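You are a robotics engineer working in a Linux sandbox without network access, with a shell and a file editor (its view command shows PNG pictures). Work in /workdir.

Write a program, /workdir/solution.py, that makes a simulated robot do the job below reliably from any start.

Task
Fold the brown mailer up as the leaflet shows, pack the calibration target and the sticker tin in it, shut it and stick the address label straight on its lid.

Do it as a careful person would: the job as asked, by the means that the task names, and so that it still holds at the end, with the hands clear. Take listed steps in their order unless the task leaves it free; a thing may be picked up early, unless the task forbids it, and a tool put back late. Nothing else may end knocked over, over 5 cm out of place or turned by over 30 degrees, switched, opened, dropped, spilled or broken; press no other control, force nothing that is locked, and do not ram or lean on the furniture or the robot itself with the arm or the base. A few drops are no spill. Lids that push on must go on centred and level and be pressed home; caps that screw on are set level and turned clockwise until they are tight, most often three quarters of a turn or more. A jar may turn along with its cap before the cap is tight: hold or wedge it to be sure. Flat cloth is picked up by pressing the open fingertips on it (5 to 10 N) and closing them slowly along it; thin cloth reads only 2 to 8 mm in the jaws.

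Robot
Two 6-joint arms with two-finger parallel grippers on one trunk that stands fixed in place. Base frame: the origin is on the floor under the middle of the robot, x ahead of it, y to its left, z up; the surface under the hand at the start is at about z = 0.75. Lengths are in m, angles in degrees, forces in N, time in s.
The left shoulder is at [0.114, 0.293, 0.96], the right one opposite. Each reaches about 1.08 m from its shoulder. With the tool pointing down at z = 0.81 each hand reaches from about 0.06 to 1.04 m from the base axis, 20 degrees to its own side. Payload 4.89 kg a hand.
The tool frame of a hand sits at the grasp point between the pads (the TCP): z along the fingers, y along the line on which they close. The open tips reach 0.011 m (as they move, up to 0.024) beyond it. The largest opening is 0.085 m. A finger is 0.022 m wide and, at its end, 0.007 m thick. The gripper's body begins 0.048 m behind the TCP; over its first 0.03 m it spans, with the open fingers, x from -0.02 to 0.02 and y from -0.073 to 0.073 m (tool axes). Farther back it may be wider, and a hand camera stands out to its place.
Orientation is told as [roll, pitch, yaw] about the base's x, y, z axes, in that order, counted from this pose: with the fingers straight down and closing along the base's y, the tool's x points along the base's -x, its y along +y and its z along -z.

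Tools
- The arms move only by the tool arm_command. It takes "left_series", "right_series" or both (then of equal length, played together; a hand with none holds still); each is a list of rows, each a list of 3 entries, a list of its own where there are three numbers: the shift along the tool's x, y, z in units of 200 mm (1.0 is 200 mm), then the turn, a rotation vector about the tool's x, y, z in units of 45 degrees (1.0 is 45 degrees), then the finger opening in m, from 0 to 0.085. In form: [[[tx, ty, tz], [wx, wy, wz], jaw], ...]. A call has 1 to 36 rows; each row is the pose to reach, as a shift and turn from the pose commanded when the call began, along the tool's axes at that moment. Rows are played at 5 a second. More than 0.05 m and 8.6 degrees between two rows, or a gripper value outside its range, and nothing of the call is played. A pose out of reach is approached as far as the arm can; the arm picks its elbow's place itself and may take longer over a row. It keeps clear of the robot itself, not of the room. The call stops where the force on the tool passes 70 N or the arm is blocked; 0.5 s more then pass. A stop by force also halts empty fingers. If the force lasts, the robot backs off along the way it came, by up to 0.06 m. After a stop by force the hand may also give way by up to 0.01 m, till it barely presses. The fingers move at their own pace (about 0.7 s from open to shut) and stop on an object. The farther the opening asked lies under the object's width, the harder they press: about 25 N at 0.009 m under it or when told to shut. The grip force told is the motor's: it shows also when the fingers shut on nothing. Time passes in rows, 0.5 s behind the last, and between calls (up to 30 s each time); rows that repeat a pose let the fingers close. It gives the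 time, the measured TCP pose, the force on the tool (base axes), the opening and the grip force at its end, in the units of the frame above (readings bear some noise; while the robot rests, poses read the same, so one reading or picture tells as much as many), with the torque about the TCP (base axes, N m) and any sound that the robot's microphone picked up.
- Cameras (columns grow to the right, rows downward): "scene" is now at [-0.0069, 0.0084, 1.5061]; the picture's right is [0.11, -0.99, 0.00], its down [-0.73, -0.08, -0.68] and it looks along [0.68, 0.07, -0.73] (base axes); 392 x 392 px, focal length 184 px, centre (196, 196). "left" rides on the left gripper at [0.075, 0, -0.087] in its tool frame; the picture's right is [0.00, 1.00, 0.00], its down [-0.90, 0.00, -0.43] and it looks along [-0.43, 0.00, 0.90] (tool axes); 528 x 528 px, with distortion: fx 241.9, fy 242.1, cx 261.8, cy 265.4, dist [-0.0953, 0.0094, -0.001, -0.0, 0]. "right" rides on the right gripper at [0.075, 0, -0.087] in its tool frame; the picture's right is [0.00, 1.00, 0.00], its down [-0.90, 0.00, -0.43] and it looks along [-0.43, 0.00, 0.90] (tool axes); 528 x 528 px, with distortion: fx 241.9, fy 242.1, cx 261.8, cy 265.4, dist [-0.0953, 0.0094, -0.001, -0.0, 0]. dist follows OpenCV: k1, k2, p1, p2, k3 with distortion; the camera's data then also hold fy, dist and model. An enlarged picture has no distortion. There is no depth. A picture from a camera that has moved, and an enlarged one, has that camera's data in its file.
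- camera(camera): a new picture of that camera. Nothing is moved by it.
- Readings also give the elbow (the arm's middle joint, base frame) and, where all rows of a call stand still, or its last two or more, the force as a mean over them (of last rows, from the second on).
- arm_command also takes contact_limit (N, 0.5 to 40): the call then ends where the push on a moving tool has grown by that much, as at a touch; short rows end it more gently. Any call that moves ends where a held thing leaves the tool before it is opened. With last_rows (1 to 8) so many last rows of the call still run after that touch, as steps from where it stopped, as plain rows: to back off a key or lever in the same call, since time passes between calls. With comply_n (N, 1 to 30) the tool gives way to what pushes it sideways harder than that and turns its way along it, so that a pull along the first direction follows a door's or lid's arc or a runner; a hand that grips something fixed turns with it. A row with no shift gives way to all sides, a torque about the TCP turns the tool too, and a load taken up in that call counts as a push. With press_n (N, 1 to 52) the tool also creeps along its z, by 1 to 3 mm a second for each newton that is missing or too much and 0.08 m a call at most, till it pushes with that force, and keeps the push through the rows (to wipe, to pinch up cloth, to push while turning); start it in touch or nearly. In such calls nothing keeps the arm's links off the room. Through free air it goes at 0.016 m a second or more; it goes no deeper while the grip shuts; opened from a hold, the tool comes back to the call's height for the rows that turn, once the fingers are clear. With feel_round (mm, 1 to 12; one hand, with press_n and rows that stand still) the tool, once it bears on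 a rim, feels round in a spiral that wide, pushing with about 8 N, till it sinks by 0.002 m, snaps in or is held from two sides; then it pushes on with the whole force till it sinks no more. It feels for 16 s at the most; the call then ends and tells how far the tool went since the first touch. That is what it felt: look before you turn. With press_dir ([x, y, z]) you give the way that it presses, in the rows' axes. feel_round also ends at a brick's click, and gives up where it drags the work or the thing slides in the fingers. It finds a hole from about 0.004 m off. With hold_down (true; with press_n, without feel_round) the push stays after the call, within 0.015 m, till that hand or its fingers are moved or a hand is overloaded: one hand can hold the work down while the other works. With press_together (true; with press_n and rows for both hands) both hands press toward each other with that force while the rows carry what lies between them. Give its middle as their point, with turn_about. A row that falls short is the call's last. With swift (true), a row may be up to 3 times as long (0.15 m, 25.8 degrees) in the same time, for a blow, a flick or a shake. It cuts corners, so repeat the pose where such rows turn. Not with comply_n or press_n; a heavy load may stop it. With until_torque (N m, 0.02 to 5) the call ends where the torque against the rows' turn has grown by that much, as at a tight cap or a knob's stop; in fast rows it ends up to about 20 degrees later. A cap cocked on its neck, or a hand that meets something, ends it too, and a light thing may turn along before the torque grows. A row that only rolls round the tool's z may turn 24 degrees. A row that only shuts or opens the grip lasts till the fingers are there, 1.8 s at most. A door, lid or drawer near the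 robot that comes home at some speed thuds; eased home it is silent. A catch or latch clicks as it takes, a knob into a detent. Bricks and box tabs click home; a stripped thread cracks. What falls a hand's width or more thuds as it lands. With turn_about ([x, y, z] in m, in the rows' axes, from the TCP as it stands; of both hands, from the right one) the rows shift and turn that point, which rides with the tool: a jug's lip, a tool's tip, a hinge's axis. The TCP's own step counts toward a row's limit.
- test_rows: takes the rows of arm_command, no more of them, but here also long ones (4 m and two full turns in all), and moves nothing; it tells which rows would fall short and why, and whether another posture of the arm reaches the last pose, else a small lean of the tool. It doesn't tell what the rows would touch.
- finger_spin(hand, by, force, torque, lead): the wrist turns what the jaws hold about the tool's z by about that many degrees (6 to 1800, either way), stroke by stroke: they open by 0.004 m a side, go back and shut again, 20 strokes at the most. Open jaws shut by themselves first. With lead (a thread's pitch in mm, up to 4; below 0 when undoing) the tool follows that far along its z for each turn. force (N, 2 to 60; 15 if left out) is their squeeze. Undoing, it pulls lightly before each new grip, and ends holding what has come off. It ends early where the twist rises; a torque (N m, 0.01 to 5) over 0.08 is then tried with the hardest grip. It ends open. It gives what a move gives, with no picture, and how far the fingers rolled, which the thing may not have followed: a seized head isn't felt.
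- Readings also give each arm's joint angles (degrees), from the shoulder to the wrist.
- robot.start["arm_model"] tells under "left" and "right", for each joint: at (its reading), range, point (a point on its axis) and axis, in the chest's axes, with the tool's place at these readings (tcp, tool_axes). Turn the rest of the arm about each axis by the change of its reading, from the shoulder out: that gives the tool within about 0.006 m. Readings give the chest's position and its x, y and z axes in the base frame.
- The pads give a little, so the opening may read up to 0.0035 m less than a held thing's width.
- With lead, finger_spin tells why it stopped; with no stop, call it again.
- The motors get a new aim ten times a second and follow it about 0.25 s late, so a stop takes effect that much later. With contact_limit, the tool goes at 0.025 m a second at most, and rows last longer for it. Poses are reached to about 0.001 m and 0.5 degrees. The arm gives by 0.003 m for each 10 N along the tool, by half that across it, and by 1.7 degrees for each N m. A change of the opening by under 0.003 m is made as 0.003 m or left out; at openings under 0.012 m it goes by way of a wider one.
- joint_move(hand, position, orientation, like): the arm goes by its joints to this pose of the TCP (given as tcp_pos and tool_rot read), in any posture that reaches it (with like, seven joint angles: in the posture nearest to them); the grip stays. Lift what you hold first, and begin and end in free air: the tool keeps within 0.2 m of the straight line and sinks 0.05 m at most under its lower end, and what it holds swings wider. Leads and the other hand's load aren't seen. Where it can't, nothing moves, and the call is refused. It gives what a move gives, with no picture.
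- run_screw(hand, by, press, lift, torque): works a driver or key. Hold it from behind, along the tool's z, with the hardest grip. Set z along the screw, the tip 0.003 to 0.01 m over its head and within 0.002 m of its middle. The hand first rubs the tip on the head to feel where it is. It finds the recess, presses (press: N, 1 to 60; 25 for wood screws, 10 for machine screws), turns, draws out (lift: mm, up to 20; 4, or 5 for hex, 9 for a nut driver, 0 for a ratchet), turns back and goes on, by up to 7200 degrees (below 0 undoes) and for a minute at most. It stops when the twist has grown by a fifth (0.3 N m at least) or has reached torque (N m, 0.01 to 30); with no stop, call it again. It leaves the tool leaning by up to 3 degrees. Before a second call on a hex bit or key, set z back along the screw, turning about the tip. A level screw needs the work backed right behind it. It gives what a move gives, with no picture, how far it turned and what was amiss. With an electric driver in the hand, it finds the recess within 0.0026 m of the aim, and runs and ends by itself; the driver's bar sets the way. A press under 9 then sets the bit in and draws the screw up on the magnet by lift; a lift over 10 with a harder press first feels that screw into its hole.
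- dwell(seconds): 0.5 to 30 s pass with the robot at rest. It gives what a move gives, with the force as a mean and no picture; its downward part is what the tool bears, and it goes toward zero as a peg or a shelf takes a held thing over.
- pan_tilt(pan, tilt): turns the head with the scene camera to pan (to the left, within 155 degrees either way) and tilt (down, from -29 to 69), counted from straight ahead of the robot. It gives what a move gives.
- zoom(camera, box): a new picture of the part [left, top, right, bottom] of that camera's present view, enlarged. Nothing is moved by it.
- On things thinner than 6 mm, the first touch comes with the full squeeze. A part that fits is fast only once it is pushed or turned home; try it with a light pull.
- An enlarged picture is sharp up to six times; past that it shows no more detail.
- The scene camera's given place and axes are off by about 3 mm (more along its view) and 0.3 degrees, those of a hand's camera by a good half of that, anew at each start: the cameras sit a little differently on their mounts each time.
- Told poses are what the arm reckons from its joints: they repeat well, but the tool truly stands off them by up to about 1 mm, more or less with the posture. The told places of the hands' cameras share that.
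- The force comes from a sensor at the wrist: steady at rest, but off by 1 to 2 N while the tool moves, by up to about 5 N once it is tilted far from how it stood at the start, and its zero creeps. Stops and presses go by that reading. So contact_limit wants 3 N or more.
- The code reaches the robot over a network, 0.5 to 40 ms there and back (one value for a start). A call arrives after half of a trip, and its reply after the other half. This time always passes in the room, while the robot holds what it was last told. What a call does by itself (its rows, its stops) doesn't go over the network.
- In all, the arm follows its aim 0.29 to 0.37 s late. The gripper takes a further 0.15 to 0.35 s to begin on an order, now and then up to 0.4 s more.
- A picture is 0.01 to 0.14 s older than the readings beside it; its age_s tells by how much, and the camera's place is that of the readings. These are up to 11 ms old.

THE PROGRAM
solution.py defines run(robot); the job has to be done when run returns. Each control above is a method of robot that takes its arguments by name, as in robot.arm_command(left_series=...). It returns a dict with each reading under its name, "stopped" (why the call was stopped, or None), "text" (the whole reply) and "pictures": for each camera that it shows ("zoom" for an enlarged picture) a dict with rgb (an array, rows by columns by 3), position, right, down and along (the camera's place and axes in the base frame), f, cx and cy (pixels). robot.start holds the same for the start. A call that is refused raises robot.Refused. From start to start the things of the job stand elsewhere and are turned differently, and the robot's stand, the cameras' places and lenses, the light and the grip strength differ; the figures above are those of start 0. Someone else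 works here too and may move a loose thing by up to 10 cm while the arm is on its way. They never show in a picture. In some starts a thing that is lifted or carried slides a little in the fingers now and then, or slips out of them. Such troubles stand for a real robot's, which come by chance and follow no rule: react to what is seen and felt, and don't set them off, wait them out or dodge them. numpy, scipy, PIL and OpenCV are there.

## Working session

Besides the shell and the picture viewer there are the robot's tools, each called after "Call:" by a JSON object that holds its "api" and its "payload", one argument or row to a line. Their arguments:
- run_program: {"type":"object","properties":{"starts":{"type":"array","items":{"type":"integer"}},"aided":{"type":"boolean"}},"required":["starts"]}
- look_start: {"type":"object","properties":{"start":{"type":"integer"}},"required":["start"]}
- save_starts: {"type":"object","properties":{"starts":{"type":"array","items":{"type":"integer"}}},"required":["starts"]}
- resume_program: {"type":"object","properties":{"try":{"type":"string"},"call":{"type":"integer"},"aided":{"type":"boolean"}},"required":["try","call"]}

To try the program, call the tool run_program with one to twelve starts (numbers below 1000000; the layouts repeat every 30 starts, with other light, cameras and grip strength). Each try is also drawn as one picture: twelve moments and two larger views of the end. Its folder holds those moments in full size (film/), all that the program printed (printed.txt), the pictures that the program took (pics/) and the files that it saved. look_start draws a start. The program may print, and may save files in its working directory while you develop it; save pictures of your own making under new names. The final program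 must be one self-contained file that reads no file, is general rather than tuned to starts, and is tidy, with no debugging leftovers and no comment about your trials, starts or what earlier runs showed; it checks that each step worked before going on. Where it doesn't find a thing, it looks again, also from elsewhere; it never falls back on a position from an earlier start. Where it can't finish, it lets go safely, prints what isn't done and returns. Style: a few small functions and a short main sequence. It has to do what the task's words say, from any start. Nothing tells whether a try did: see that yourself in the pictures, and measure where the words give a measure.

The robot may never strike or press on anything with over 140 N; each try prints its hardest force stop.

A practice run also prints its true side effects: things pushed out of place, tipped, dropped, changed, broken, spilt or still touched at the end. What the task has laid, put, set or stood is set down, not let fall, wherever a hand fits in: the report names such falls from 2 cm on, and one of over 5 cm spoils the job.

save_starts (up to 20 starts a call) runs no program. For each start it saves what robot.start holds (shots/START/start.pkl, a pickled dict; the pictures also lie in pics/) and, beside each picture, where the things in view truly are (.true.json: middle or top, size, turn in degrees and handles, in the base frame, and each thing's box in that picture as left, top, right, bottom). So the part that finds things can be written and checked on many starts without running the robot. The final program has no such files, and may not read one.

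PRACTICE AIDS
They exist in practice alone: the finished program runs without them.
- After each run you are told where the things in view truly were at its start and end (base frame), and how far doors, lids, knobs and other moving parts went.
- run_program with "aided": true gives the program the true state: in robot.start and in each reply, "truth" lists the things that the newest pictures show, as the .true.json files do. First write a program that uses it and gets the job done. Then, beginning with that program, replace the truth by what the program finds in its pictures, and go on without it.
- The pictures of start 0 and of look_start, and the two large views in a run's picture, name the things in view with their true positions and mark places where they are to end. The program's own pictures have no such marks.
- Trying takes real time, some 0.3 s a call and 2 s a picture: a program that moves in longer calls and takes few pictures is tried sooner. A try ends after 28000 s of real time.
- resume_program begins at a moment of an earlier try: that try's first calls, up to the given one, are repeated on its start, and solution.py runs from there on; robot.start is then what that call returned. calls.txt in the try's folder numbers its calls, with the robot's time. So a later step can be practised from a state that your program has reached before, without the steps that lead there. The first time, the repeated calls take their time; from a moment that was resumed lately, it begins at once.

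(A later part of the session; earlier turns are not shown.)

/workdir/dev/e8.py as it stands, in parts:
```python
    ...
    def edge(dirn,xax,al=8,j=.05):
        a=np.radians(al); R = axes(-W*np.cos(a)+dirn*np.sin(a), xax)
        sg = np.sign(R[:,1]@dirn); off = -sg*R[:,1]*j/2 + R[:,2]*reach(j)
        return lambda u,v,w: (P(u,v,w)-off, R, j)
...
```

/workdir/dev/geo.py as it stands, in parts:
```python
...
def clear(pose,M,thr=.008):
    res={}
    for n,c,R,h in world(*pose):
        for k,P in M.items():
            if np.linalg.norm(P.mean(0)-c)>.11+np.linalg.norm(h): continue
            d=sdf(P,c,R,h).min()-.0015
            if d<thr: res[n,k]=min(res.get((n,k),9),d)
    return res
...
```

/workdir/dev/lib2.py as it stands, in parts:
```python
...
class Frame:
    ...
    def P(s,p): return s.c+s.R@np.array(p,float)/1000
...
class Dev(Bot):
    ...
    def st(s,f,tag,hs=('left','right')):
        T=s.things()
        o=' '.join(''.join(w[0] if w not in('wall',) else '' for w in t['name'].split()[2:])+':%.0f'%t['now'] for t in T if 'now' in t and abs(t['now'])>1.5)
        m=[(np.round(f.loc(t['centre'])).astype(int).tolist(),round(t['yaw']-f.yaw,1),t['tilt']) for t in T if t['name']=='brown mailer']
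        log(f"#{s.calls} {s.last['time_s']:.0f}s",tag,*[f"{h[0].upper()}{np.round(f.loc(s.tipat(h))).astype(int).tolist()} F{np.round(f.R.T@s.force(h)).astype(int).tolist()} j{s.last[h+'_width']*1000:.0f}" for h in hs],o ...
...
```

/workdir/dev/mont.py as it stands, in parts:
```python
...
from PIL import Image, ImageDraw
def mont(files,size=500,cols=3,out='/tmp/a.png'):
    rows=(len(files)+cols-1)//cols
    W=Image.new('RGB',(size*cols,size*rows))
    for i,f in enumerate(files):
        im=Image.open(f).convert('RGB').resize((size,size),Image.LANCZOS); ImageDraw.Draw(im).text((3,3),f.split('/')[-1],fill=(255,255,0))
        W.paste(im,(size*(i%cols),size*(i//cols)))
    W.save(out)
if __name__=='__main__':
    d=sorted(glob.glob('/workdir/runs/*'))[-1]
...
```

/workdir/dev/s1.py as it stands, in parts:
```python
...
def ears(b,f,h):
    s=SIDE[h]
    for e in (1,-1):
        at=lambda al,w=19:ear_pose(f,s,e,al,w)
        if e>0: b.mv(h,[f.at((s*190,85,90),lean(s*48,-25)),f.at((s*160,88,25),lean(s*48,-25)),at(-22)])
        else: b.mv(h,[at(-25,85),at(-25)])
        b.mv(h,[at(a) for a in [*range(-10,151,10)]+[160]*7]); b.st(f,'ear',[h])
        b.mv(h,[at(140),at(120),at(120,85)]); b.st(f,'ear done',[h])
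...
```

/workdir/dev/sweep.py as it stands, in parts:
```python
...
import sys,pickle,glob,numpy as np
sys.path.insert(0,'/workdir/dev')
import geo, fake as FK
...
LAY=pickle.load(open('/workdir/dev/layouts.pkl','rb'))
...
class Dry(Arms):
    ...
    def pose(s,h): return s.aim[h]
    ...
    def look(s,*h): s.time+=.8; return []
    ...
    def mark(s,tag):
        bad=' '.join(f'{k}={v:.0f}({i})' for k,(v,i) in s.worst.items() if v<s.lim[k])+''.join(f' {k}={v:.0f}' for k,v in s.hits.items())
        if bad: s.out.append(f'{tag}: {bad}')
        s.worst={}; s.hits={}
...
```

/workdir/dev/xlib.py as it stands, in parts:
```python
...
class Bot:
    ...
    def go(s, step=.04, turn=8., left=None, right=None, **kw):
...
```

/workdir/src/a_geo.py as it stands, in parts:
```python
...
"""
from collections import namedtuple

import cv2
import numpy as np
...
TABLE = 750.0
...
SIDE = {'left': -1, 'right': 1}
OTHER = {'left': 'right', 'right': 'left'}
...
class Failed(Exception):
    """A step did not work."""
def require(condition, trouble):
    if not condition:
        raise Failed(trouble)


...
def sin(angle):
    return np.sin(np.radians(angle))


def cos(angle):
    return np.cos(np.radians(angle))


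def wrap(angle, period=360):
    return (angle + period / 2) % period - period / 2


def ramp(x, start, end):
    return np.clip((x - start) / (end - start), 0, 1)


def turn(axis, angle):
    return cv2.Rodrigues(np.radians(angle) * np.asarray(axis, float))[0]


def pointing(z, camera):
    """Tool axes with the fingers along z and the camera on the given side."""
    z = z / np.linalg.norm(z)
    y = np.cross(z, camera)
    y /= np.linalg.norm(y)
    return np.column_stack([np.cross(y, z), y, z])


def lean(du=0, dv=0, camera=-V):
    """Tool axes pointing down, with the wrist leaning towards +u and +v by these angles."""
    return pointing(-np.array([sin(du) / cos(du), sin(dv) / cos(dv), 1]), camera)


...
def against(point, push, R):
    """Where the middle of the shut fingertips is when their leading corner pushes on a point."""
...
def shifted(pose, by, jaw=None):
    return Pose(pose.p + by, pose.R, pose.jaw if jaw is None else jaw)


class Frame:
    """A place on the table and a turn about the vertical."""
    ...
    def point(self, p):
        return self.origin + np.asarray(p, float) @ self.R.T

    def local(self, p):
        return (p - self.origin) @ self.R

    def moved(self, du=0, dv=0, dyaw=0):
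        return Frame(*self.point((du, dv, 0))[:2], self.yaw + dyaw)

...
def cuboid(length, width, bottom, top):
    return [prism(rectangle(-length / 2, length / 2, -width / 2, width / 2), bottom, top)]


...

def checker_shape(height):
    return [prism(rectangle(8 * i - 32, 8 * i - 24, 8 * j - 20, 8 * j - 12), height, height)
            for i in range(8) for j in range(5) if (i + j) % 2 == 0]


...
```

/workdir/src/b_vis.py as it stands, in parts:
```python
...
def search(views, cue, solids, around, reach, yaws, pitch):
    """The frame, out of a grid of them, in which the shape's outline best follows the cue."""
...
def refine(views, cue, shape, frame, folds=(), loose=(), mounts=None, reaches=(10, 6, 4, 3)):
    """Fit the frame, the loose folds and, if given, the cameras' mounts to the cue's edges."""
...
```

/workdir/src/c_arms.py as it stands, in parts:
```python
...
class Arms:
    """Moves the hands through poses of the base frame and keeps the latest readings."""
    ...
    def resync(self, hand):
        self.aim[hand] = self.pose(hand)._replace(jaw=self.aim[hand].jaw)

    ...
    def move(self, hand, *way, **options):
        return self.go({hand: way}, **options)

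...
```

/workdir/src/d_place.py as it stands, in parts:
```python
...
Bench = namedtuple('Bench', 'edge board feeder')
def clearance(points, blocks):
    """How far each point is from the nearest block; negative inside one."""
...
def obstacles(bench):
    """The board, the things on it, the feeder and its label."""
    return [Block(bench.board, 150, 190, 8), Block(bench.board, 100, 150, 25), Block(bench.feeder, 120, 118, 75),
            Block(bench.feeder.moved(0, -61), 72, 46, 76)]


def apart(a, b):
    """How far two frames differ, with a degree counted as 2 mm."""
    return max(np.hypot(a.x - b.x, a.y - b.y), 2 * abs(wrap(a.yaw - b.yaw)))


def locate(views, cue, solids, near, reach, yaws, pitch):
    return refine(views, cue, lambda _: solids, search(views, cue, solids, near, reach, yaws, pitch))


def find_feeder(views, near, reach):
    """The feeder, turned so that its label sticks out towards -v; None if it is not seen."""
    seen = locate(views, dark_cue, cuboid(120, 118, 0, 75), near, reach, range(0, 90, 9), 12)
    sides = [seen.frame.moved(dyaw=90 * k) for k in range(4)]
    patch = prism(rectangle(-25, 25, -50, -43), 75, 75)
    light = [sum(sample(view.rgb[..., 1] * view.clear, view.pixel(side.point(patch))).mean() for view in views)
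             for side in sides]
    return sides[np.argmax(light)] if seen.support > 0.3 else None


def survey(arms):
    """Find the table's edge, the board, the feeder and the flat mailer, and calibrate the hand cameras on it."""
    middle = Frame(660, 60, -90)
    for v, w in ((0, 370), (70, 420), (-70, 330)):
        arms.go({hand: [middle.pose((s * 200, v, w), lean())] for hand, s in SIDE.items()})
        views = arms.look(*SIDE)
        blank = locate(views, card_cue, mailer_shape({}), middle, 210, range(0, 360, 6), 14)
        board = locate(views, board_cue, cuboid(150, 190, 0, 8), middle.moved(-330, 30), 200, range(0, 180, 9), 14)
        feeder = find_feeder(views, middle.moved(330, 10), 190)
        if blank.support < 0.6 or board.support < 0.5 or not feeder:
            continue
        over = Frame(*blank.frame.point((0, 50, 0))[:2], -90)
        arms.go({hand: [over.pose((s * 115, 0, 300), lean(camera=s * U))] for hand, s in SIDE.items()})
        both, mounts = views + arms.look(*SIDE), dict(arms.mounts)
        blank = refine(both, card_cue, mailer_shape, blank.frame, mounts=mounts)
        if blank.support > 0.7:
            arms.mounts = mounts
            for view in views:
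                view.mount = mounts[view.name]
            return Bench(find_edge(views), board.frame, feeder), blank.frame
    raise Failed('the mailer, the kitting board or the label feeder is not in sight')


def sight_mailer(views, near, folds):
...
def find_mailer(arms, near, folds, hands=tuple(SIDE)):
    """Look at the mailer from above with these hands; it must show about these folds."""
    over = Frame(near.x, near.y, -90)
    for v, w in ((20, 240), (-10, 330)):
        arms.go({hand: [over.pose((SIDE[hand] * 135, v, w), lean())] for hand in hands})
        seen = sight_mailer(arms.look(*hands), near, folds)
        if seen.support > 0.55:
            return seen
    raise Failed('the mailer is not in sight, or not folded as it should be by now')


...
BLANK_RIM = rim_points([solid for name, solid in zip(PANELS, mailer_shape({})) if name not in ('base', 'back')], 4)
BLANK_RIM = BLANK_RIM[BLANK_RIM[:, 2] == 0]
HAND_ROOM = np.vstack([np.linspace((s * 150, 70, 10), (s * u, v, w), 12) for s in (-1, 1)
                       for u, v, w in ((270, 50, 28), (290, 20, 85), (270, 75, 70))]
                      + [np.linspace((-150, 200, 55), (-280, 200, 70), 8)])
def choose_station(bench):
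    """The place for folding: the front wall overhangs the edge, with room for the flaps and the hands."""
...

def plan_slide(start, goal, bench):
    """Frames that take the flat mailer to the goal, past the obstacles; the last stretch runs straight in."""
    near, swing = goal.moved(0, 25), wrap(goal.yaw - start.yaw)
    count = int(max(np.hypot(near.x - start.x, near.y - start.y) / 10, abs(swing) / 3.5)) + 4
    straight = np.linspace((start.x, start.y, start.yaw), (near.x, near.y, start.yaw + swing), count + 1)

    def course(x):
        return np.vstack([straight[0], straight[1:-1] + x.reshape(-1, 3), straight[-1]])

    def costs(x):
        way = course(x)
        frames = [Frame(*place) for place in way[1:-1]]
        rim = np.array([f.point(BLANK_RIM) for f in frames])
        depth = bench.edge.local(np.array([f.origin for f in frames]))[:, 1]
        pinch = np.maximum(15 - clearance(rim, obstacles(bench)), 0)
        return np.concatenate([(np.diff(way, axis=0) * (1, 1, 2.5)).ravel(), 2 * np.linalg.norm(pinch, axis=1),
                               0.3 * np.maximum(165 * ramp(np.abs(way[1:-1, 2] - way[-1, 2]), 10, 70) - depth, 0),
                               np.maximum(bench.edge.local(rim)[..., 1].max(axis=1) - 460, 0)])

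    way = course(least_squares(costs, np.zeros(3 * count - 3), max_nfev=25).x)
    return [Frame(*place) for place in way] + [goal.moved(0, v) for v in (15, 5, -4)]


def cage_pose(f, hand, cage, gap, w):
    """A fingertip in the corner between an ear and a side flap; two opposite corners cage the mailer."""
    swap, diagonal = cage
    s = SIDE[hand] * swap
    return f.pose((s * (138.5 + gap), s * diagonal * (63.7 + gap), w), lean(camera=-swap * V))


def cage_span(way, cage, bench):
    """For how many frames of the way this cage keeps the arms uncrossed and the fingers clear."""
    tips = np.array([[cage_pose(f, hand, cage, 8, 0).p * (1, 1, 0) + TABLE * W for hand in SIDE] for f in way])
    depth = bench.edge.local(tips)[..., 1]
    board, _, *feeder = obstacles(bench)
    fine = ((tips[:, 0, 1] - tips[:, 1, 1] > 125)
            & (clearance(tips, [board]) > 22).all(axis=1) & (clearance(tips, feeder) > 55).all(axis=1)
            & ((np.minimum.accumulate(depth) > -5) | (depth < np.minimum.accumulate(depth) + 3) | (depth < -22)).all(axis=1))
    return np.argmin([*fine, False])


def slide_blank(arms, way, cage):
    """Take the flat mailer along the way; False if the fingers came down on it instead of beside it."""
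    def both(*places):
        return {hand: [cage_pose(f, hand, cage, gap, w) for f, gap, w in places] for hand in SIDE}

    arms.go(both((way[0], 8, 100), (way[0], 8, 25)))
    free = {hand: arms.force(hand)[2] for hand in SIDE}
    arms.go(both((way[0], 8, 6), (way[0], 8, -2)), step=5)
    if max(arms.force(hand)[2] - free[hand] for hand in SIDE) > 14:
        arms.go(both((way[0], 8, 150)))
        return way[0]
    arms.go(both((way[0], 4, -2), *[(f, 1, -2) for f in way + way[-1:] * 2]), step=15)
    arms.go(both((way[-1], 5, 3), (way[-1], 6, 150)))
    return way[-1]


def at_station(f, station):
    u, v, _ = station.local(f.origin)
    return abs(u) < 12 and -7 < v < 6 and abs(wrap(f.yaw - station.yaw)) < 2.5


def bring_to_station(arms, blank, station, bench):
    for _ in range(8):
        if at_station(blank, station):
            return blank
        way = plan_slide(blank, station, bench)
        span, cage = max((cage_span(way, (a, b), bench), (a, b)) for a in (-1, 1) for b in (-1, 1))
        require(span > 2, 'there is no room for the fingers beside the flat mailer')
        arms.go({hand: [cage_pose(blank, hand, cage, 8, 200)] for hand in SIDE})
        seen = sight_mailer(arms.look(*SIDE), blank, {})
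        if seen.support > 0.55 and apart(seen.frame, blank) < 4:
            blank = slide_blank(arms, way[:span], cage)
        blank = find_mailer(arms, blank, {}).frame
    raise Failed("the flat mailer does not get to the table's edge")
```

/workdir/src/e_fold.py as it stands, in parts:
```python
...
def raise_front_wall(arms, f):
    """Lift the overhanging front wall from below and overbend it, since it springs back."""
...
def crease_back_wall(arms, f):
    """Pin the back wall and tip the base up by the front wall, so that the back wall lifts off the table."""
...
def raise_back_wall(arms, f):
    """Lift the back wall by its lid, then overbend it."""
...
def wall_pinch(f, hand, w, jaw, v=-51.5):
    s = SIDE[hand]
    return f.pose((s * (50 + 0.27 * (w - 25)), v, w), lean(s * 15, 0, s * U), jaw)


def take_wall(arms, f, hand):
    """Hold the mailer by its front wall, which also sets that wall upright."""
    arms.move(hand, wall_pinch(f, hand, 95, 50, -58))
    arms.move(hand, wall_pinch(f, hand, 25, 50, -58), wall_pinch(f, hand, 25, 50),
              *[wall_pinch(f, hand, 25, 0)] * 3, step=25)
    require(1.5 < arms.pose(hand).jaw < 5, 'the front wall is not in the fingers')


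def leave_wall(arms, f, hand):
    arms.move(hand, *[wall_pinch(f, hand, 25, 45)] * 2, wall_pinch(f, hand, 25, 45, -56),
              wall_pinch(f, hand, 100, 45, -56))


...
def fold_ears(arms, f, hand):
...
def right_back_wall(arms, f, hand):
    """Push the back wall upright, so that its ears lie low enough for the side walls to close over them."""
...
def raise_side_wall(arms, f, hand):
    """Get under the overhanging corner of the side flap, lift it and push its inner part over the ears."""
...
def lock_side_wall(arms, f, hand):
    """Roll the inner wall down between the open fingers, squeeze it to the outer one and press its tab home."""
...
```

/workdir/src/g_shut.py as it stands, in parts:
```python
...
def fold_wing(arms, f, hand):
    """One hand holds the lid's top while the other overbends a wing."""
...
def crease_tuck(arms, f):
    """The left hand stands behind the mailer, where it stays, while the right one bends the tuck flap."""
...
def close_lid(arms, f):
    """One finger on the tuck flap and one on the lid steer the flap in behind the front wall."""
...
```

View /tmp/b.png

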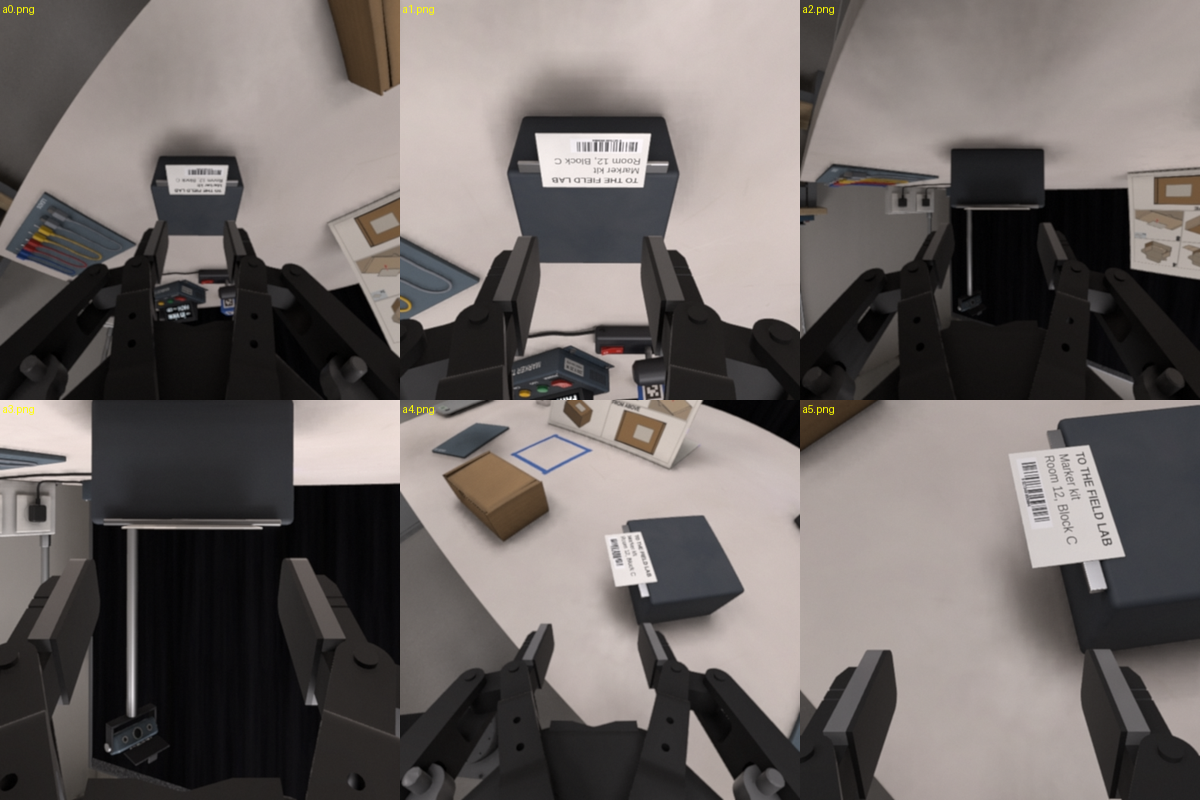

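```bash
cd /workdir; cat > src/f_pack.py <<'E'
# ---------------------------------------------------------------- packing

Item = namedtuple('Item', 'name length width height cue slot')
TARGET = Item('calibration target', 80, 52, 16, dark_cue, -31)
TIN = Item('sticker tin', 70, 46, 17, tin_cue, 38)
GRIP = lean(0, -12)


def item_shape(item, floor):
    top = floor + item.height
    return checker_shape(top) if item is TARGET else cuboid(item.length, item.width, top - 4, top)


def sight_item(views, item, floor, near, reach):
    """The item's frame, with u along its long side, if it lies within reach of this place."""
    rough = search(views, item.cue, item_shape(item, floor), near, reach, range(0, 360, 6), 4)
    seen = refine(views, item.cue, lambda _: item_shape(item, floor), rough, reaches=(5, 4, 3))
    return seen.frame if seen.support > 0.55 else None


def floor_under(place, bench):
    return 8 if clearance(place.origin + W, obstacles(bench)[:1]) < 0 else 0


def find_item(arms, item, places, bench):
    for place in places:
        arms.move('left', overhead(place, 200, 70))
        found = sight_item(arms.look('left'), item, floor_under(place, bench), place, 130)
        if found:
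            return found
    raise Failed(f'the {item.name} is not in sight')


def holds(arms, item):
    return abs(arms.pose('left').jaw - item.width) < 4 and arms.state['left_grip_force'] > 5


def pick(arms, item, place, bench):
    """Look again from close by, then take the item by its long sides; return whether it is held."""
    def at(w, gap):
        g = Frame(place.x, place.y, wrap(place.yaw, 180) - 90)
        return g.pose((0, 0, floor + w), GRIP, item.width)._replace(jaw=item.width + gap)

    floor = floor_under(place, bench)
    arms.move('left', at(120, 20), at(55, 20))
    place = sight_item(arms.look('left'), item, floor, place, 16)
    if not place:
        return False
    arms.move('left', at(32, 20))
    if not arms.move('left', at(5, 20), step=5, contact_limit=8):
        arms.move('left', *[at(5, -10)] * 3)
    arms.move('left', at(30, -10 if holds(arms, item) else 20))
    return holds(arms, item)


def put(arms, item, f):
    """Set the held item down in the mailer, tilted so that the knuckles clear the side wall."""
    def at(w, gap=-10):
        R = turn(V, -14 * np.sign(item.slot)) @ GRIP
        return f.pose((item.slot, 4, w), R, item.width)._replace(jaw=item.width + gap)

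    arms.move('left', at(90), at(28))
    arms.move('left', at(4), step=3, contact_limit=3)
    down = arms.aim['left']._replace(jaw=item.width + 6)
    arms.move('left', down, down, down, shifted(down, 20 * W), at(115, 6))


def pack(arms, item, f, bench):
    places = [bench.board, bench.board.moved(-60, -60), bench.board.moved(60, 60)]
    for _ in range(4):
        place = find_item(arms, item, places, bench)
        if not pick(arms, item, place, bench):
            continue
        beside = f.pose((-160, -25, 45), GRIP, item.width)._replace(jaw=arms.aim['left'].jaw)
        arms.move('left', beside, shifted(beside, 55 * W))
        f = find_mailer(arms, f, TRAY, ['right']).frame
        if holds(arms, item):
            put(arms, item, f)
            arms.move('left', overhead(f.moved(item.slot, -20), 150, 70))
            seen = sight_item(arms.look('left'), item, 3, f.moved(item.slot, 4), 30)
            if seen:
                return f
        places = [Frame(*beside.p[:2], 0), place, *places]
    raise Failed(f'the {item.name} does not get into the mailer')


E
cat > src/h_label.py <<'E'
# ---------------------------------------------------------------- the label

LABEL_TILT, LID_TOP, LABEL_PLACE = 27, 59.5, 21


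def label_shape(w, tilt=0):
    """The label with its far edge at this height and its near edge raised."""
    flat = cuboid(70, 44, 0, 0)[0] - 22 * V
    return [flat @ turn(U, -tilt).T + (0, 22, w)]


def label_grip(g, w, jaw=0, tilt=LABEL_TILT, back=0):
    """Fingertips over and under the near edge of a label that is placed as in label_shape."""
    z = V * cos(LABEL_TILT) - W * sin(LABEL_TILT)
    return g.pose((0, 22, w) + 44 * (W * sin(tilt) - V * cos(tilt)) + z * (12 - back), pointing(z, U), jaw)


def sight_label(views, near, w, tilt=0):
    seen = locate(views, white_cue, label_shape(w, tilt), near, 30, near.yaw + np.arange(-21, 22, 3), 3)
    return seen.frame if seen.support > 0.55 else None


def find_label(arms, feeder):
    for height in (260, 340):
        arms.move('right', overhead(feeder, height, 24))
        feeder = find_feeder(arms.look('right'), feeder, 130) or feeder
        arms.move('right', feeder.pose((0, -90, 170), lean(0, -20), 24))
        label = sight_label(arms.look('right'), feeder.moved(0, -61), 75.4)
        if label:
            return label
    raise Failed('the label is not in sight')


def take_label(arms, g):
    """Peel the label off the feeder by its overhanging edge."""
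    arms.move('right', g.pose((0, -100, 160), lean(0, -45, U), 24), label_grip(g, 75.4, 24, 0, 40))
    arms.move('right', label_grip(g, 75.4, 24, 0), *[label_grip(g, 75.4, 12, tilt) for tilt in (0, 0, 0, 5, 10, 15, 20)],
              *[label_grip(g, 75.4)] * 4, step=10)
    arms.move('right', label_grip(g.moved(0, -2), 85), step=2)
    arms.move('right', label_grip(g.moved(0, -20), 115), step=5)


def lid_touch(f, u, v, w, R):
    return f.pose(against((u, v, w), -W, R), R)


def lay_label(arms, f):
    """Line the held label up over the lid, lay its far edge on and pin it there while the fingers let go."""
    R, g = lean(-20, 25, -U), f.moved(LABEL_PLACE, -3)
    arms.go({'left': [f.pose((-50, 30, 200), lean(-40, 0)), lid_touch(f, 0, 60, 130, R)],
             'right': [label_grip(g.moved(60, -20), 115), label_grip(g, 110), label_grip(g, 72)]})
    seen = sight_label(arms.look('left'), g.moved(0, 3), 72, LABEL_TILT)
    require(seen, 'the label is not in the fingers')
    g = f.moved(LABEL_PLACE, 0, g.yaw - seen.yaw).moved(*seen.local(g.origin)[:2])
    arms.move('right', label_grip(g, 70), label_grip(g, 57), step=3)
    arms.move('left', lid_touch(f, LABEL_PLACE, 25, 85, R), lid_touch(f, LABEL_PLACE, 17, 66, R))
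    arms.move('left', lid_touch(f, LABEL_PLACE, 17, 50, R), step=2, contact_limit=6)
    slack = shifted(arms.aim['right'], g.R @ (0, 4 * sin(LABEL_TILT), 4 * cos(LABEL_TILT)), 14)
    arms.move('right', *[slack] * 4, shifted(slack, g.R @ (0, -30, 6)), step=4)
    arms.move('right', shifted(slack, g.R @ (30, -80, 60)), f.pose((170, -30, 200), lean()))
    arms.move('left', lid_touch(f, LABEL_PLACE, 17, 80, R))


def press_label(arms, f):
    R = lean(camera=-U)
    arms.move('left', f.pose((LABEL_PLACE, 0, 80), R), f.pose((LABEL_PLACE, 0, 66), R))
    arms.move('left', f.pose((LABEL_PLACE, 0, 50), R), step=2, contact_limit=6)
    w = f.local(arms.tip('left'))[2] - 2
    arms.move('left', *[f.pose((LABEL_PLACE + u, v, w + rise), R)
                        for u in (0, -24, 24) for v in (15, 0, -15) for rise in (8, 8, 0, 0, 8)],
              f.pose((0, 0, 130), R))


def stick_label(arms, f, bench):
    take_label(arms, find_label(arms, bench.feeder))
    f = find_mailer(arms, f, SHUT, ['left']).frame
    lay_label(arms, f)
    press_label(arms, f)
    f = find_mailer(arms, f, SHUT).frame
    label = sight_label(arms.look(*SIDE), f.moved(LABEL_PLACE), LID_TOP)
    require(label and abs(wrap(label.yaw - f.yaw)) < 5, 'the label does not lie straight on the lid')


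E
cat > src/z_main.py <<'E'
# ---------------------------------------------------------------- the job

def stand_long_walls(arms, f):
    raise_front_wall(arms, f)
    crease_back_wall(arms, f)
    f = find_mailer(arms, f, {'front': 82, 'back': 45, 'lid': 0}).frame
    raise_back_wall(arms, f)
    return find_mailer(arms, f, WALLS).frame


def close_ends(arms, f, bench):
    """Fold the ears in and the side walls over them, with one hand always holding the front wall."""
    def swap_hands(holder, folds):
        seen = find_mailer(arms, f, folds, [OTHER[holder]]).frame
        leave_wall(arms, seen, holder)
        take_wall(arms, seen, OTHER[holder])
        return seen

    take_wall(arms, f, 'right')
    fold_ears(arms, f, 'left')
    f = swap_hands('right', {**WALLS, **ears('left')})
    fold_ears(arms, f, 'right')
    f = find_mailer(arms, f, {**WALLS, **ears('left'), **ears('right')}, ['right']).frame
    right_back_wall(arms, f, 'right')
    raise_side_wall(arms, f, 'right')
    lock_side_wall(arms, f, 'right')
    f = swap_hands('left', {**WALLS, **ears('left'), **ears('right'), **side_wall('right')})
    raise_side_wall(arms, f, 'left')
    lock_side_wall(arms, f, 'left')
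    inland = bench.edge.moved(bench.edge.local(f.origin)[0], 75)
    arms.move('right', wall_pinch(inland, 'right', 25, 0), step=10)
    leave_wall(arms, inland, 'right')
    return find_mailer(arms, inland, TRAY).frame


def shut(arms, f):
    fold_wing(arms, f, 'right')
    fold_wing(arms, f, 'left')
    f = find_mailer(arms, f, WINGED).frame
    crease_tuck(arms, f)
    close_lid(arms, f)
    return find_mailer(arms, f, SHUT).frame


def let_go(arms):
    """Set down whatever is held and lift the hands away."""
    for hand in SIDE:
        arms.resync(hand)
        jaw = arms.pose(hand).jaw
        if jaw > 30 and arms.state[f'{hand}_grip_force'] > 5:
            arms.move(hand, shifted(arms.aim[hand], (TABLE - arms.tip(hand)) * W), step=5, contact_limit=4)
        loose = arms.aim[hand]._replace(jaw=min(jaw + 12, 85))
        arms.move(hand, loose, loose, loose, shifted(loose, W * max(TABLE + 200 - loose.p[2], 0)))


def run(robot):
    arms = Arms(robot)
    to_do = ['fold the mailer', 'pack the calibration target', 'pack the sticker tin', 'shut the lid', 'stick the label on']
    try:
        bench, f = survey(arms)
        f = bring_to_station(arms, f, choose_station(bench), bench)
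        f = close_ends(arms, stand_long_walls(arms, f), bench)
        to_do.pop(0)
        for item in (TARGET, TIN):
            f = pack(arms, item, f, bench)
            to_do.pop(0)
        f = shut(arms, f)
        to_do.pop(0)
        stick_label(arms, f, bench)
        print('The mailer is folded, packed, shut and labelled.')
    except (Failed, robot.Refused) as trouble:
        print(f'Stopped because {trouble}. Not done: {", ".join(to_do)}.')
        with suppress(Failed, robot.Refused):
            let_go(arms)
E
python3 - <<'E'
import re
p='/workdir/src/a_geo.py'; s=open(p).read()
s=s.replace("from collections import namedtuple\n","from collections import namedtuple\nfrom contextlib import suppress\n")
s=s.replace('''def checker_shape(height):''','''def ears(hand):
    return {f'{hand} front ear': 90, f'{hand} back ear': 90}


def side_wall(hand):
    return {f'{hand} outer': 90, f'{hand} top': 90, f'{hand} inner': 90}


WALLS = {'front': 86, 'back': 86, 'lid': 0}
TRAY = {'front': 90, 'back': 90, 'lid': 0, **ears('left'), **ears('right'), **side_wall('left'), **side_wall('right')}
WINGED = {**TRAY, 'left wing': 92, 'right wing': 92}
SHUT = {**WINGED, 'lid': 91, 'tuck': 90}


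def checker_shape(height):''')
open(p,'w').write(s)
p='/workdir/src/d_place.py'; s=open(p).read()
s=s.replace('''def find_feeder(views''','''def overhead(place, distance, jaw=0, aside=0):
    """A pose for looking down at this place; it leans back where the place is far away."""
    R = lean(0, -20 * ramp(place.x, 600, 850))
    return Frame(place.x, place.y, -90).pose(aside * U - distance * R[:, 2], R, jaw)


def find_feeder(views''')
s=s.replace('''    over = Frame(near.x, near.y, -90)
    for v, w in ((20, 240), (-10, 330)):
        arms.go({hand: [over.pose((SIDE[hand] * 135, v, w), lean())] for hand in hands})
''','''    for distance in (240, 330):
        arms.go({hand: [overhead(near, distance, aside=SIDE[hand] * 135)] for hand in hands})
''')
s=s.replace('''        over = Frame(*blank.frame.point((0, 50, 0))[:2], -90)
        arms.go({hand: [over.pose((s * 115, 0, 300), lean(camera=s * U))] for hand, s in SIDE.items()})
''','''        over = Frame(min(blank.frame.moved(0, 50).x, 700), blank.frame.moved(0, 50).y, -90)
        arms.go({hand: [over.pose((s * 115, 0, 300), lean(camera=s * U))] for hand, s in SIDE.items()})
''')
a=s.index('def plan_slide'); b=s.index('def cage_pose')
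s=s[:a]+'''def plan_slide(start, goal, bench):
    """Frames that take the flat mailer to the goal, past the obstacles; the last stretch runs straight in."""
    near, swing = goal.moved(0, 25), wrap(goal.yaw - start.yaw)
    count = int(max(np.hypot(near.x - start.x, near.y - start.y) / 10, abs(swing) / 3.5)) + 5
    straight = np.linspace((start.x, start.y, start.yaw), (near.x, near.y, start.yaw + swing), count)
    detours = sin(np.outer(np.linspace(0, 180, count), (1, 2, 3, 4)))

    def costs(x):
        way = straight + detours @ x.reshape(-1, 3)
        frames = [Frame(*place) for place in way]
        rim = np.array([f.point(BLANK_RIM) for f in frames])
        depth = bench.edge.local(np.array([f.origin for f in frames]))[:, 1]
        pinch = np.maximum(15 - clearance(rim, obstacles(bench)), 0)
        return np.concatenate([(np.diff(way, axis=0) * (1, 1, 2.5)).ravel(), 2 * np.linalg.norm(pinch, axis=1),
                               0.3 * np.maximum(165 * ramp(np.abs(way[:, 2] - way[-1, 2]), 10, 70) - depth, 0),
                               np.maximum(bench.edge.local(rim)[..., 1].max(axis=1) - 460, 0)])

    way = straight + detours @ least_squares(costs, np.zeros(12), max_nfev=20).x.reshape(-1, 3)
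    return [Frame(*place) for place in way] + [goal.moved(0, v) for v in (15, 5, -4)]


'''+s[b:]
s=s.replace('''    """For how many frames of the way this cage keeps the arms uncrossed and the fingers clear."""''','''    """For how many frames of the way this cage keeps the arms uncrossed and the fingers clear; and how near it lies."""''')
s=s.replace("> 125)","> 90)")
s=s.replace("    return np.argmin([*fine, False])","    stretch = np.linalg.norm(tips[..., :2] - [(114, 293), (114, -293)], axis=-1).max(axis=1)\n    return np.argmin([*(fine & (stretch < 850)), False]), -stretch[0]")
s=s.replace('''    for _ in range(8):
        if at_station(blank, station):
            return blank
        way = plan_slide(blank, station, bench)
        span, cage = max((cage_span(way, (a, b), bench), (a, b)) for a in (-1, 1) for b in (-1, 1))
        require(span > 2, 'there is no room for the fingers beside the flat mailer')
        arms.go({hand: [cage_pose(blank, hand, cage, 8, 200)] for hand in SIDE})
        seen = sight_mailer(arms.look(*SIDE), blank, {})
        if seen.support > 0.55 and apart(seen.frame, blank) < 4:
            blank = slide_blank(arms, way[:span], cage)
        blank = find_mailer(arms, blank, {}).frame
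''','''    for _ in range(8):
        blank = find_mailer(arms, blank, {}).frame
        if at_station(blank, station):
            return blank
        way = plan_slide(blank, station, bench)
        span, _, cage = max((*cage_span(way, (a, b), bench), (a, b)) for a in (-1, 1) for b in (-1, 1))
        require(span > 2, 'there is no room for the fingers beside the flat mailer')
        arms.go({hand: [cage_pose(blank, hand, cage, 8, 130), cage_pose(blank, hand, cage, 8, 70)] for hand in SIDE})
        seen = sight_mailer(arms.look(*SIDE), blank, {})
        if seen.support > 0.55 and apart(seen.frame, blank) < 4:
            blank = slide_blank(arms, way[:span], cage)
''')
s=s.replace("arms.go(both((way[0], 8, 100), (way[0], 8, 25)))","arms.go(both((way[0], 8, 25)))").replace("8, 150)","8, 110)").replace("6, 150)","6, 110)")
open(p,'w').write(s)
E
cat > dev/sw_slide.py <<'E'
import sys; sys.path.insert(0,"/workdir/dev")
from sweep import *
import time
from PIL import Image
from multiprocessing import Pool
def one(s):
    im=np.full((420,400,3),255,np.uint8)
    d=LAY[s]; b=Bench(Frame(d['edge'],0,-90),Frame(*d['board']),Frame(*d['feeder'])); st=choose_station(b); blank=Frame(*d['mailer'])
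    a=Dry(d['edge'],b.feeder,b.board); a.go({hand:[Frame(660,60,-90).pose((k*200,0,370),lean())] for hand,k in SIDE.items()})
    over=Frame(min(blank.moved(0,50).x,700),blank.moved(0,50).y,-90); a.go({hand:[over.pose((k*115,0,300),lean(camera=k*U))] for hand,k in SIDE.items()}); a.mark('survey')
    o=f'{s} y={st.y:.0f} room %.0f/%.0f'%tuple(clearance(st.point(P),obstacles(b)).min() for P in (BLANK_RIM,HAND_ROOM))
    px=lambda P:np.c_[200-(P[:,1]-50)*.36,330-(P[:,0]-300)*.36].astype(np.int32)
    cv2.polylines(im,[px(np.array([[d['edge'],-500],[d['edge'],600]]))],False,(0,0,0))
    for bl in obstacles(b): cv2.polylines(im,[px(bl.frame.point(cuboid(bl.length,bl.width,0,0)[0][:4]))],True,(0,0,200))
    for k in range(4):
        a.go({h:[overhead(blank,240,aside=SIDE[h]*135)] for h in SIDE})
        t0=time.time(); way=plan_slide(blank,st,b); span,stretch,cage=max((*cage_span(way,(p,q),b),(p,q)) for p in (-1,1) for q in (-1,1))
        o+=f' | {span}/{len(way)} {cage} st{-stretch:.0f} clr %.0f t%.1f'%(min(clearance(f.point(BLANK_RIM),obstacles(b)).min() for f in way[1:]),time.time()-t0)
        if span<3: break
        a.go({hand:[cage_pose(blank,hand,cage,8,130),cage_pose(blank,hand,cage,8,70)] for hand in SIDE}); blank=slide_blank(a,way[:span],cage); a.go({h:[overhead(blank,240,aside=SIDE[h]*135)] for h in SIDE}); a.mark(f'slide{k}')
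        for f in way[:span]:
            for q in px(f.point(BLANK_RIM)): im[q[1],q[0]]=(200,150,80)
        for h in SIDE: cv2.polylines(im,[px(np.array([cage_pose(f,h,cage,0,0).p for f in way[:span]]))],False,(255,0,0) if h=='right' else (0,160,0),2)
        if span==len(way): break
    cv2.putText(im,f'{s}',(10,60),0,.7,(0,0,0),2)
    return o+' '+str(a.out),im
if __name__=='__main__':
    ss=[int(a) for a in sys.argv[1:]] or range(20)
    R=Pool().map(one,ss)
    for o,_ in R: print(o)
    ims=[r[1] for r in R]; ims+=[ims[0]*0]*(-len(ims)%5)
    Image.fromarray(np.vstack([np.hstack(ims[i:i+5]) for i in range(0,len(ims),5)])).save('/tmp/a.png')
E
nproc; time OMP_NUM_THREADS=1 python3 dev/sw_slide.py
```

```text
2
0 y=60 room 50/56 | 25/25 (1, 1) st624 clr 32 t0.1 []
1 y=110 room 60/20 | 33/33 (1, -1) st741 clr 38 t0.2 []
2 y=-45 room 40/25 | 21/21 (1, -1) st787 clr 9 t0.8 []
3 y=60 room 69/39 | 14/14 (1, -1) st523 clr 38 t0.0 []
4 y=65 room 88/27 | 17/17 (1, 1) st595 clr 42 t0.1 []
5 y=60 room 51/36 | 26/26 (1, 1) st658 clr 14 t0.8 []
6 y=20 room 51/25 | 17/17 (1, 1) st503 clr 44 t0.1 []
7 y=60 room 102/51 | 31/31 (1, 1) st724 clr 65 t0.1 []
8 y=60 room 66/41 | 19/19 (1, -1) st538 clr 66 t0.1 []
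9 y=60 room 113/54 | 16/16 (1, -1) st502 clr 75 t0.0 []
10 y=-45 room 11/1 | 17/17 (1, 1) st668 clr 10 t0.2 []
11 y=90 room 75/23 | 22/22 (1, 1) st625 clr 14 t0.6 []
12 y=85 room 94/25 | 25/25 (1, 1) st573 clr 79 t0.1 []
13 y=60 room 123/46 | 28/28 (1, 1) st618 clr 61 t0.1 []
14 y=200 room 40/30 | 22/46 (-1, 1) st625 clr 14 t1.3 | 31/31 (1, -1) st771 clr 15 t0.5 []
15 y=0 room 36/20 | 18/18 (1, 1) st603 clr 28 t0.1 []
16 y=60 room 73/43 | 34/34 (1, 1) st782 clr 14 t0.6 []
17 y=60 room 96/43 | 17/17 (1, -1) st531 clr 49 t0.1 []
18 y=60 room 64/18 | 23/23 (1, -1) st679 clr 15 t0.2 ['slide0: feeder=3(r)']
19 y=60 room 108/49 | 21/21 (1, -1) st605 clr 42 t0.0 []
real	0m8.376s
user	0m14.731s
sys	0m0.272s
```

```bash
cd /workdir; cat > dev/sw_all.py <<'E'
import sys; sys.path.insert(0,"/workdir/dev")
import sweep
from sweep import *
from multiprocessing import Pool
G=sweep.G
def one(s):
    d=LAY[s]; b=Bench(Frame(d['edge'],0,-90),Frame(*d['board']),Frame(*d['feeder'])); f=choose_station(b)
    a=Dry(d['edge'],b.feeder,b.board); a.state={'left_grip_force':20}; a.tip=lambda h:a.aim[h].p+a.aim[h].R[:,2]*24
    G['sight_mailer']=lambda v,near,folds,*k:Sighting(near,folds,1)
    G['sight_item']=lambda v,item,floor,near,reach:Frame(*d['target' if item is TARGET else 'tin']) if floor==8 else near
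    G['holds']=lambda *k:True; G['find_feeder']=lambda v,near,r:near; G['sight_label']=lambda v,near,*k:near
    def hook(n):
        fn=ORIG[n]
        def w(*k,**kw):
            if n=='take_label': a.label_there=False
            r=fn(*k,**kw); a.mark(n+''.join(' '+x for x in k if isinstance(x,str))); return r
        G[n]=w
    for n in ORIG: hook(n)
    a.go({h:[overhead(f,240,aside=SIDE[h]*135)] for h in SIDE}); a.worst={}
    f=G['close_ends'](a,G['stand_long_walls'](a,f),b)
    for item in (TARGET,TIN): f=G['pack'](a,item,f,b)
    f=G['shut'](a,f); G['stick_label'](a,f,b)
    return f'{s} edge {d["edge"]} y={f.y:.0f} t={a.time:.0f} '+'; '.join(o for o in a.out)
ORIG={n:G[n] for n in 'raise_front_wall crease_back_wall raise_back_wall take_wall leave_wall fold_ears right_back_wall raise_side_wall lock_side_wall find_mailer find_item pick put fold_wing crease_tuck close_lid find_label take_label lay_label press_label'.split()}
if __name__=='__main__':
    for o in Pool().imap(one,[int(a) for a in sys.argv[1:]] or range(20)): print(o,flush=True)
E
time OMP_NUM_THREADS=1 python3 dev/sw_all.py
```

```text
0 edge 490 y=60 t=379 pick: board=-12(l); put: arms=30(w3/w3); pick: board=-11(l); fold_wing right: arms=14(w2/w3) hands=-1(); take_label: feeder=10(r)
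1 edge 440 y=110 t=379 fold_ears right: feeder=-5(rw3); raise_side_wall right: table=10(r hand); raise_side_wall left: table=10(l hand); pick: board=-12(l); put: arms=30(w3/w3); pick: board=-11(l); fold_wing right: arms=14(w2/w3) hands=-1(); take_label: feeder=10(r)
2 edge 540 y=-45 t=374 fold_ears right: feeder=3(rw3); pick: board=-12(l); put: arms=26(w3/w3); pick: board=-11(l); fold_wing right: arms=13(w2/w3) hands=-6(); take_label: feeder=10(r)
3 edge 490 y=60 t=375 pick: board=-12(l); put: arms=30(w3/w3); pick: board=-11(l); fold_wing right: arms=14(w2/w3) hands=-1(); take_label: feeder=10(r)
4 edge 490 y=65 t=380 pick: board=-12(l); put: arms=30(w3/w3); pick: board=-11(l); fold_wing right: arms=14(w2/w3) hands=-1(); take_label: feeder=10(r)
5 edge 540 y=60 t=379 pick: board=-12(l); put: arms=26(w3/w3); pick: board=-11(l); fold_wing right: arms=13(w2/w3) hands=-6(); take_label: feeder=10(r)
6 edge 440 y=20 t=380 raise_side_wall right: table=10(r hand); raise_side_wall left: table=10(l hand); pick: board=-12(l); put: arms=30(w3/w3); pick: board=-11(l); fold_wing right: arms=14(w2/w3) hands=-1(); take_label: feeder=10(r)
7 edge 490 y=60 t=378 pick: board=-12(l); put: arms=30(w3/w3); pick: board=-11(l); fold_wing right: arms=14(w2/w3) hands=-1(); take_label: feeder=10(r)
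8 edge 490 y=60 t=378 pick: board=-12(l); put: arms=30(w3/w3); pick: board=-11(l); fold_wing right: arms=14(w2/w3) hands=-1(); take_label: feeder=10(r)
9 edge 440 y=60 t=378 raise_side_wall right: table=10(r hand); raise_side_wall left: table=10(l hand); pick: board=-12(l); put: arms=30(w3/w3); pick: board=-11(l); fold_wing right: arms=14(w2/w3) hands=-1(); take_label: feeder=10(r)
10 edge 590 y=-45 t=378 fold_ears left: board=3(l); fold_ears right: feeder=3(rw3); pick: board=-12(l); put: arms=18(w3/w3); pick: board=-11(l); fold_wing right: arms=12(w2/w3) hands=-5(); take_label: feeder=10(r)
11 edge 390 y=90 t=379 raise_front_wall: body=-1(r); fold_ears left: joint=-3(l2); raise_side_wall right: joint=1(r2) table=8(r hand); raise_side_wall left: joint=1(l2) table=8(l hand); pick: board=-12(l); put: arms=30(w3/w3); pick: board=-11(l); fold_wing right: arms=14(w2/w3) hands=-1(); take_label: joint=-27(r3) body=-3(r) feeder=10(r); lay_label: joint=-7(r2) body=-7(r)
12 edge 440 y=85 t=380 raise_side_wall right: table=10(r hand); raise_side_wall left: table=10(l hand); pick: board=-12(l); put: arms=30(w3/w3); pick: board=-11(l); fold_wing right: arms=14(w2/w3) hands=-1(); take_label: joint=-15(r2) feeder=10(r); lay_label: joint=-4(r2)
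13 edge 440 y=60 t=376 raise_side_wall right: table=10(r hand); raise_side_wall left: table=10(l hand); pick: board=-12(l); put: arms=30(w3/w3); pick: board=-11(l); fold_wing right: arms=14(w2/w3) hands=-1(); take_label: joint=-8(r2) feeder=10(r); lay_label: joint=1(r2)
14 edge 540 y=200 t=374 fold_ears right: feeder=9(rw3); pick: board=-12(l); put: arms=26(w3/w3); pick: board=-11(l); fold_wing right: arms=13(w2/w3) hands=-6(); close_lid: joint=1(r2); take_label: feeder=10(r)
15 edge 540 y=0 t=380 fold_ears right: feeder=8(rw3); pick: board=-12(l); put: arms=26(w3/w3); pick: board=-11(l); fold_wing right: arms=13(w2/w3) hands=-6(); take_label: joint=-1(r2) feeder=10(r)
16 edge 490 y=60 t=375 pick: board=-12(l); put: arms=30(w3/w3); pick: board=-11(l); fold_wing right: arms=14(w2/w3) hands=-1(); take_label: joint=-6(r2) feeder=10(r)
17 edge 490 y=60 t=377 pick: board=-12(l); put: arms=30(w3/w3); pick: board=-11(l); fold_wing right: arms=14(w2/w3) hands=-1(); take_label: joint=-2(r2) feeder=10(r)
18 edge 540 y=60 t=377 fold_ears right: feeder=4(rw3); pick: board=-12(l); put: arms=26(w3/w3); pick: board=-11(l); fold_wing right: arms=13(w2/w3) hands=-6(); take_label: feeder=10(r)
19 edge 490 y=60 t=380 pick: board=-12(l); put: arms=30(w3/w3); pick: board=-11(l); fold_wing right: arms=14(w2/w3) hands=-1(); take_label: feeder=10(r)
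real	0m52.458s
user	1m41.518s
sys	0m0.178s
```

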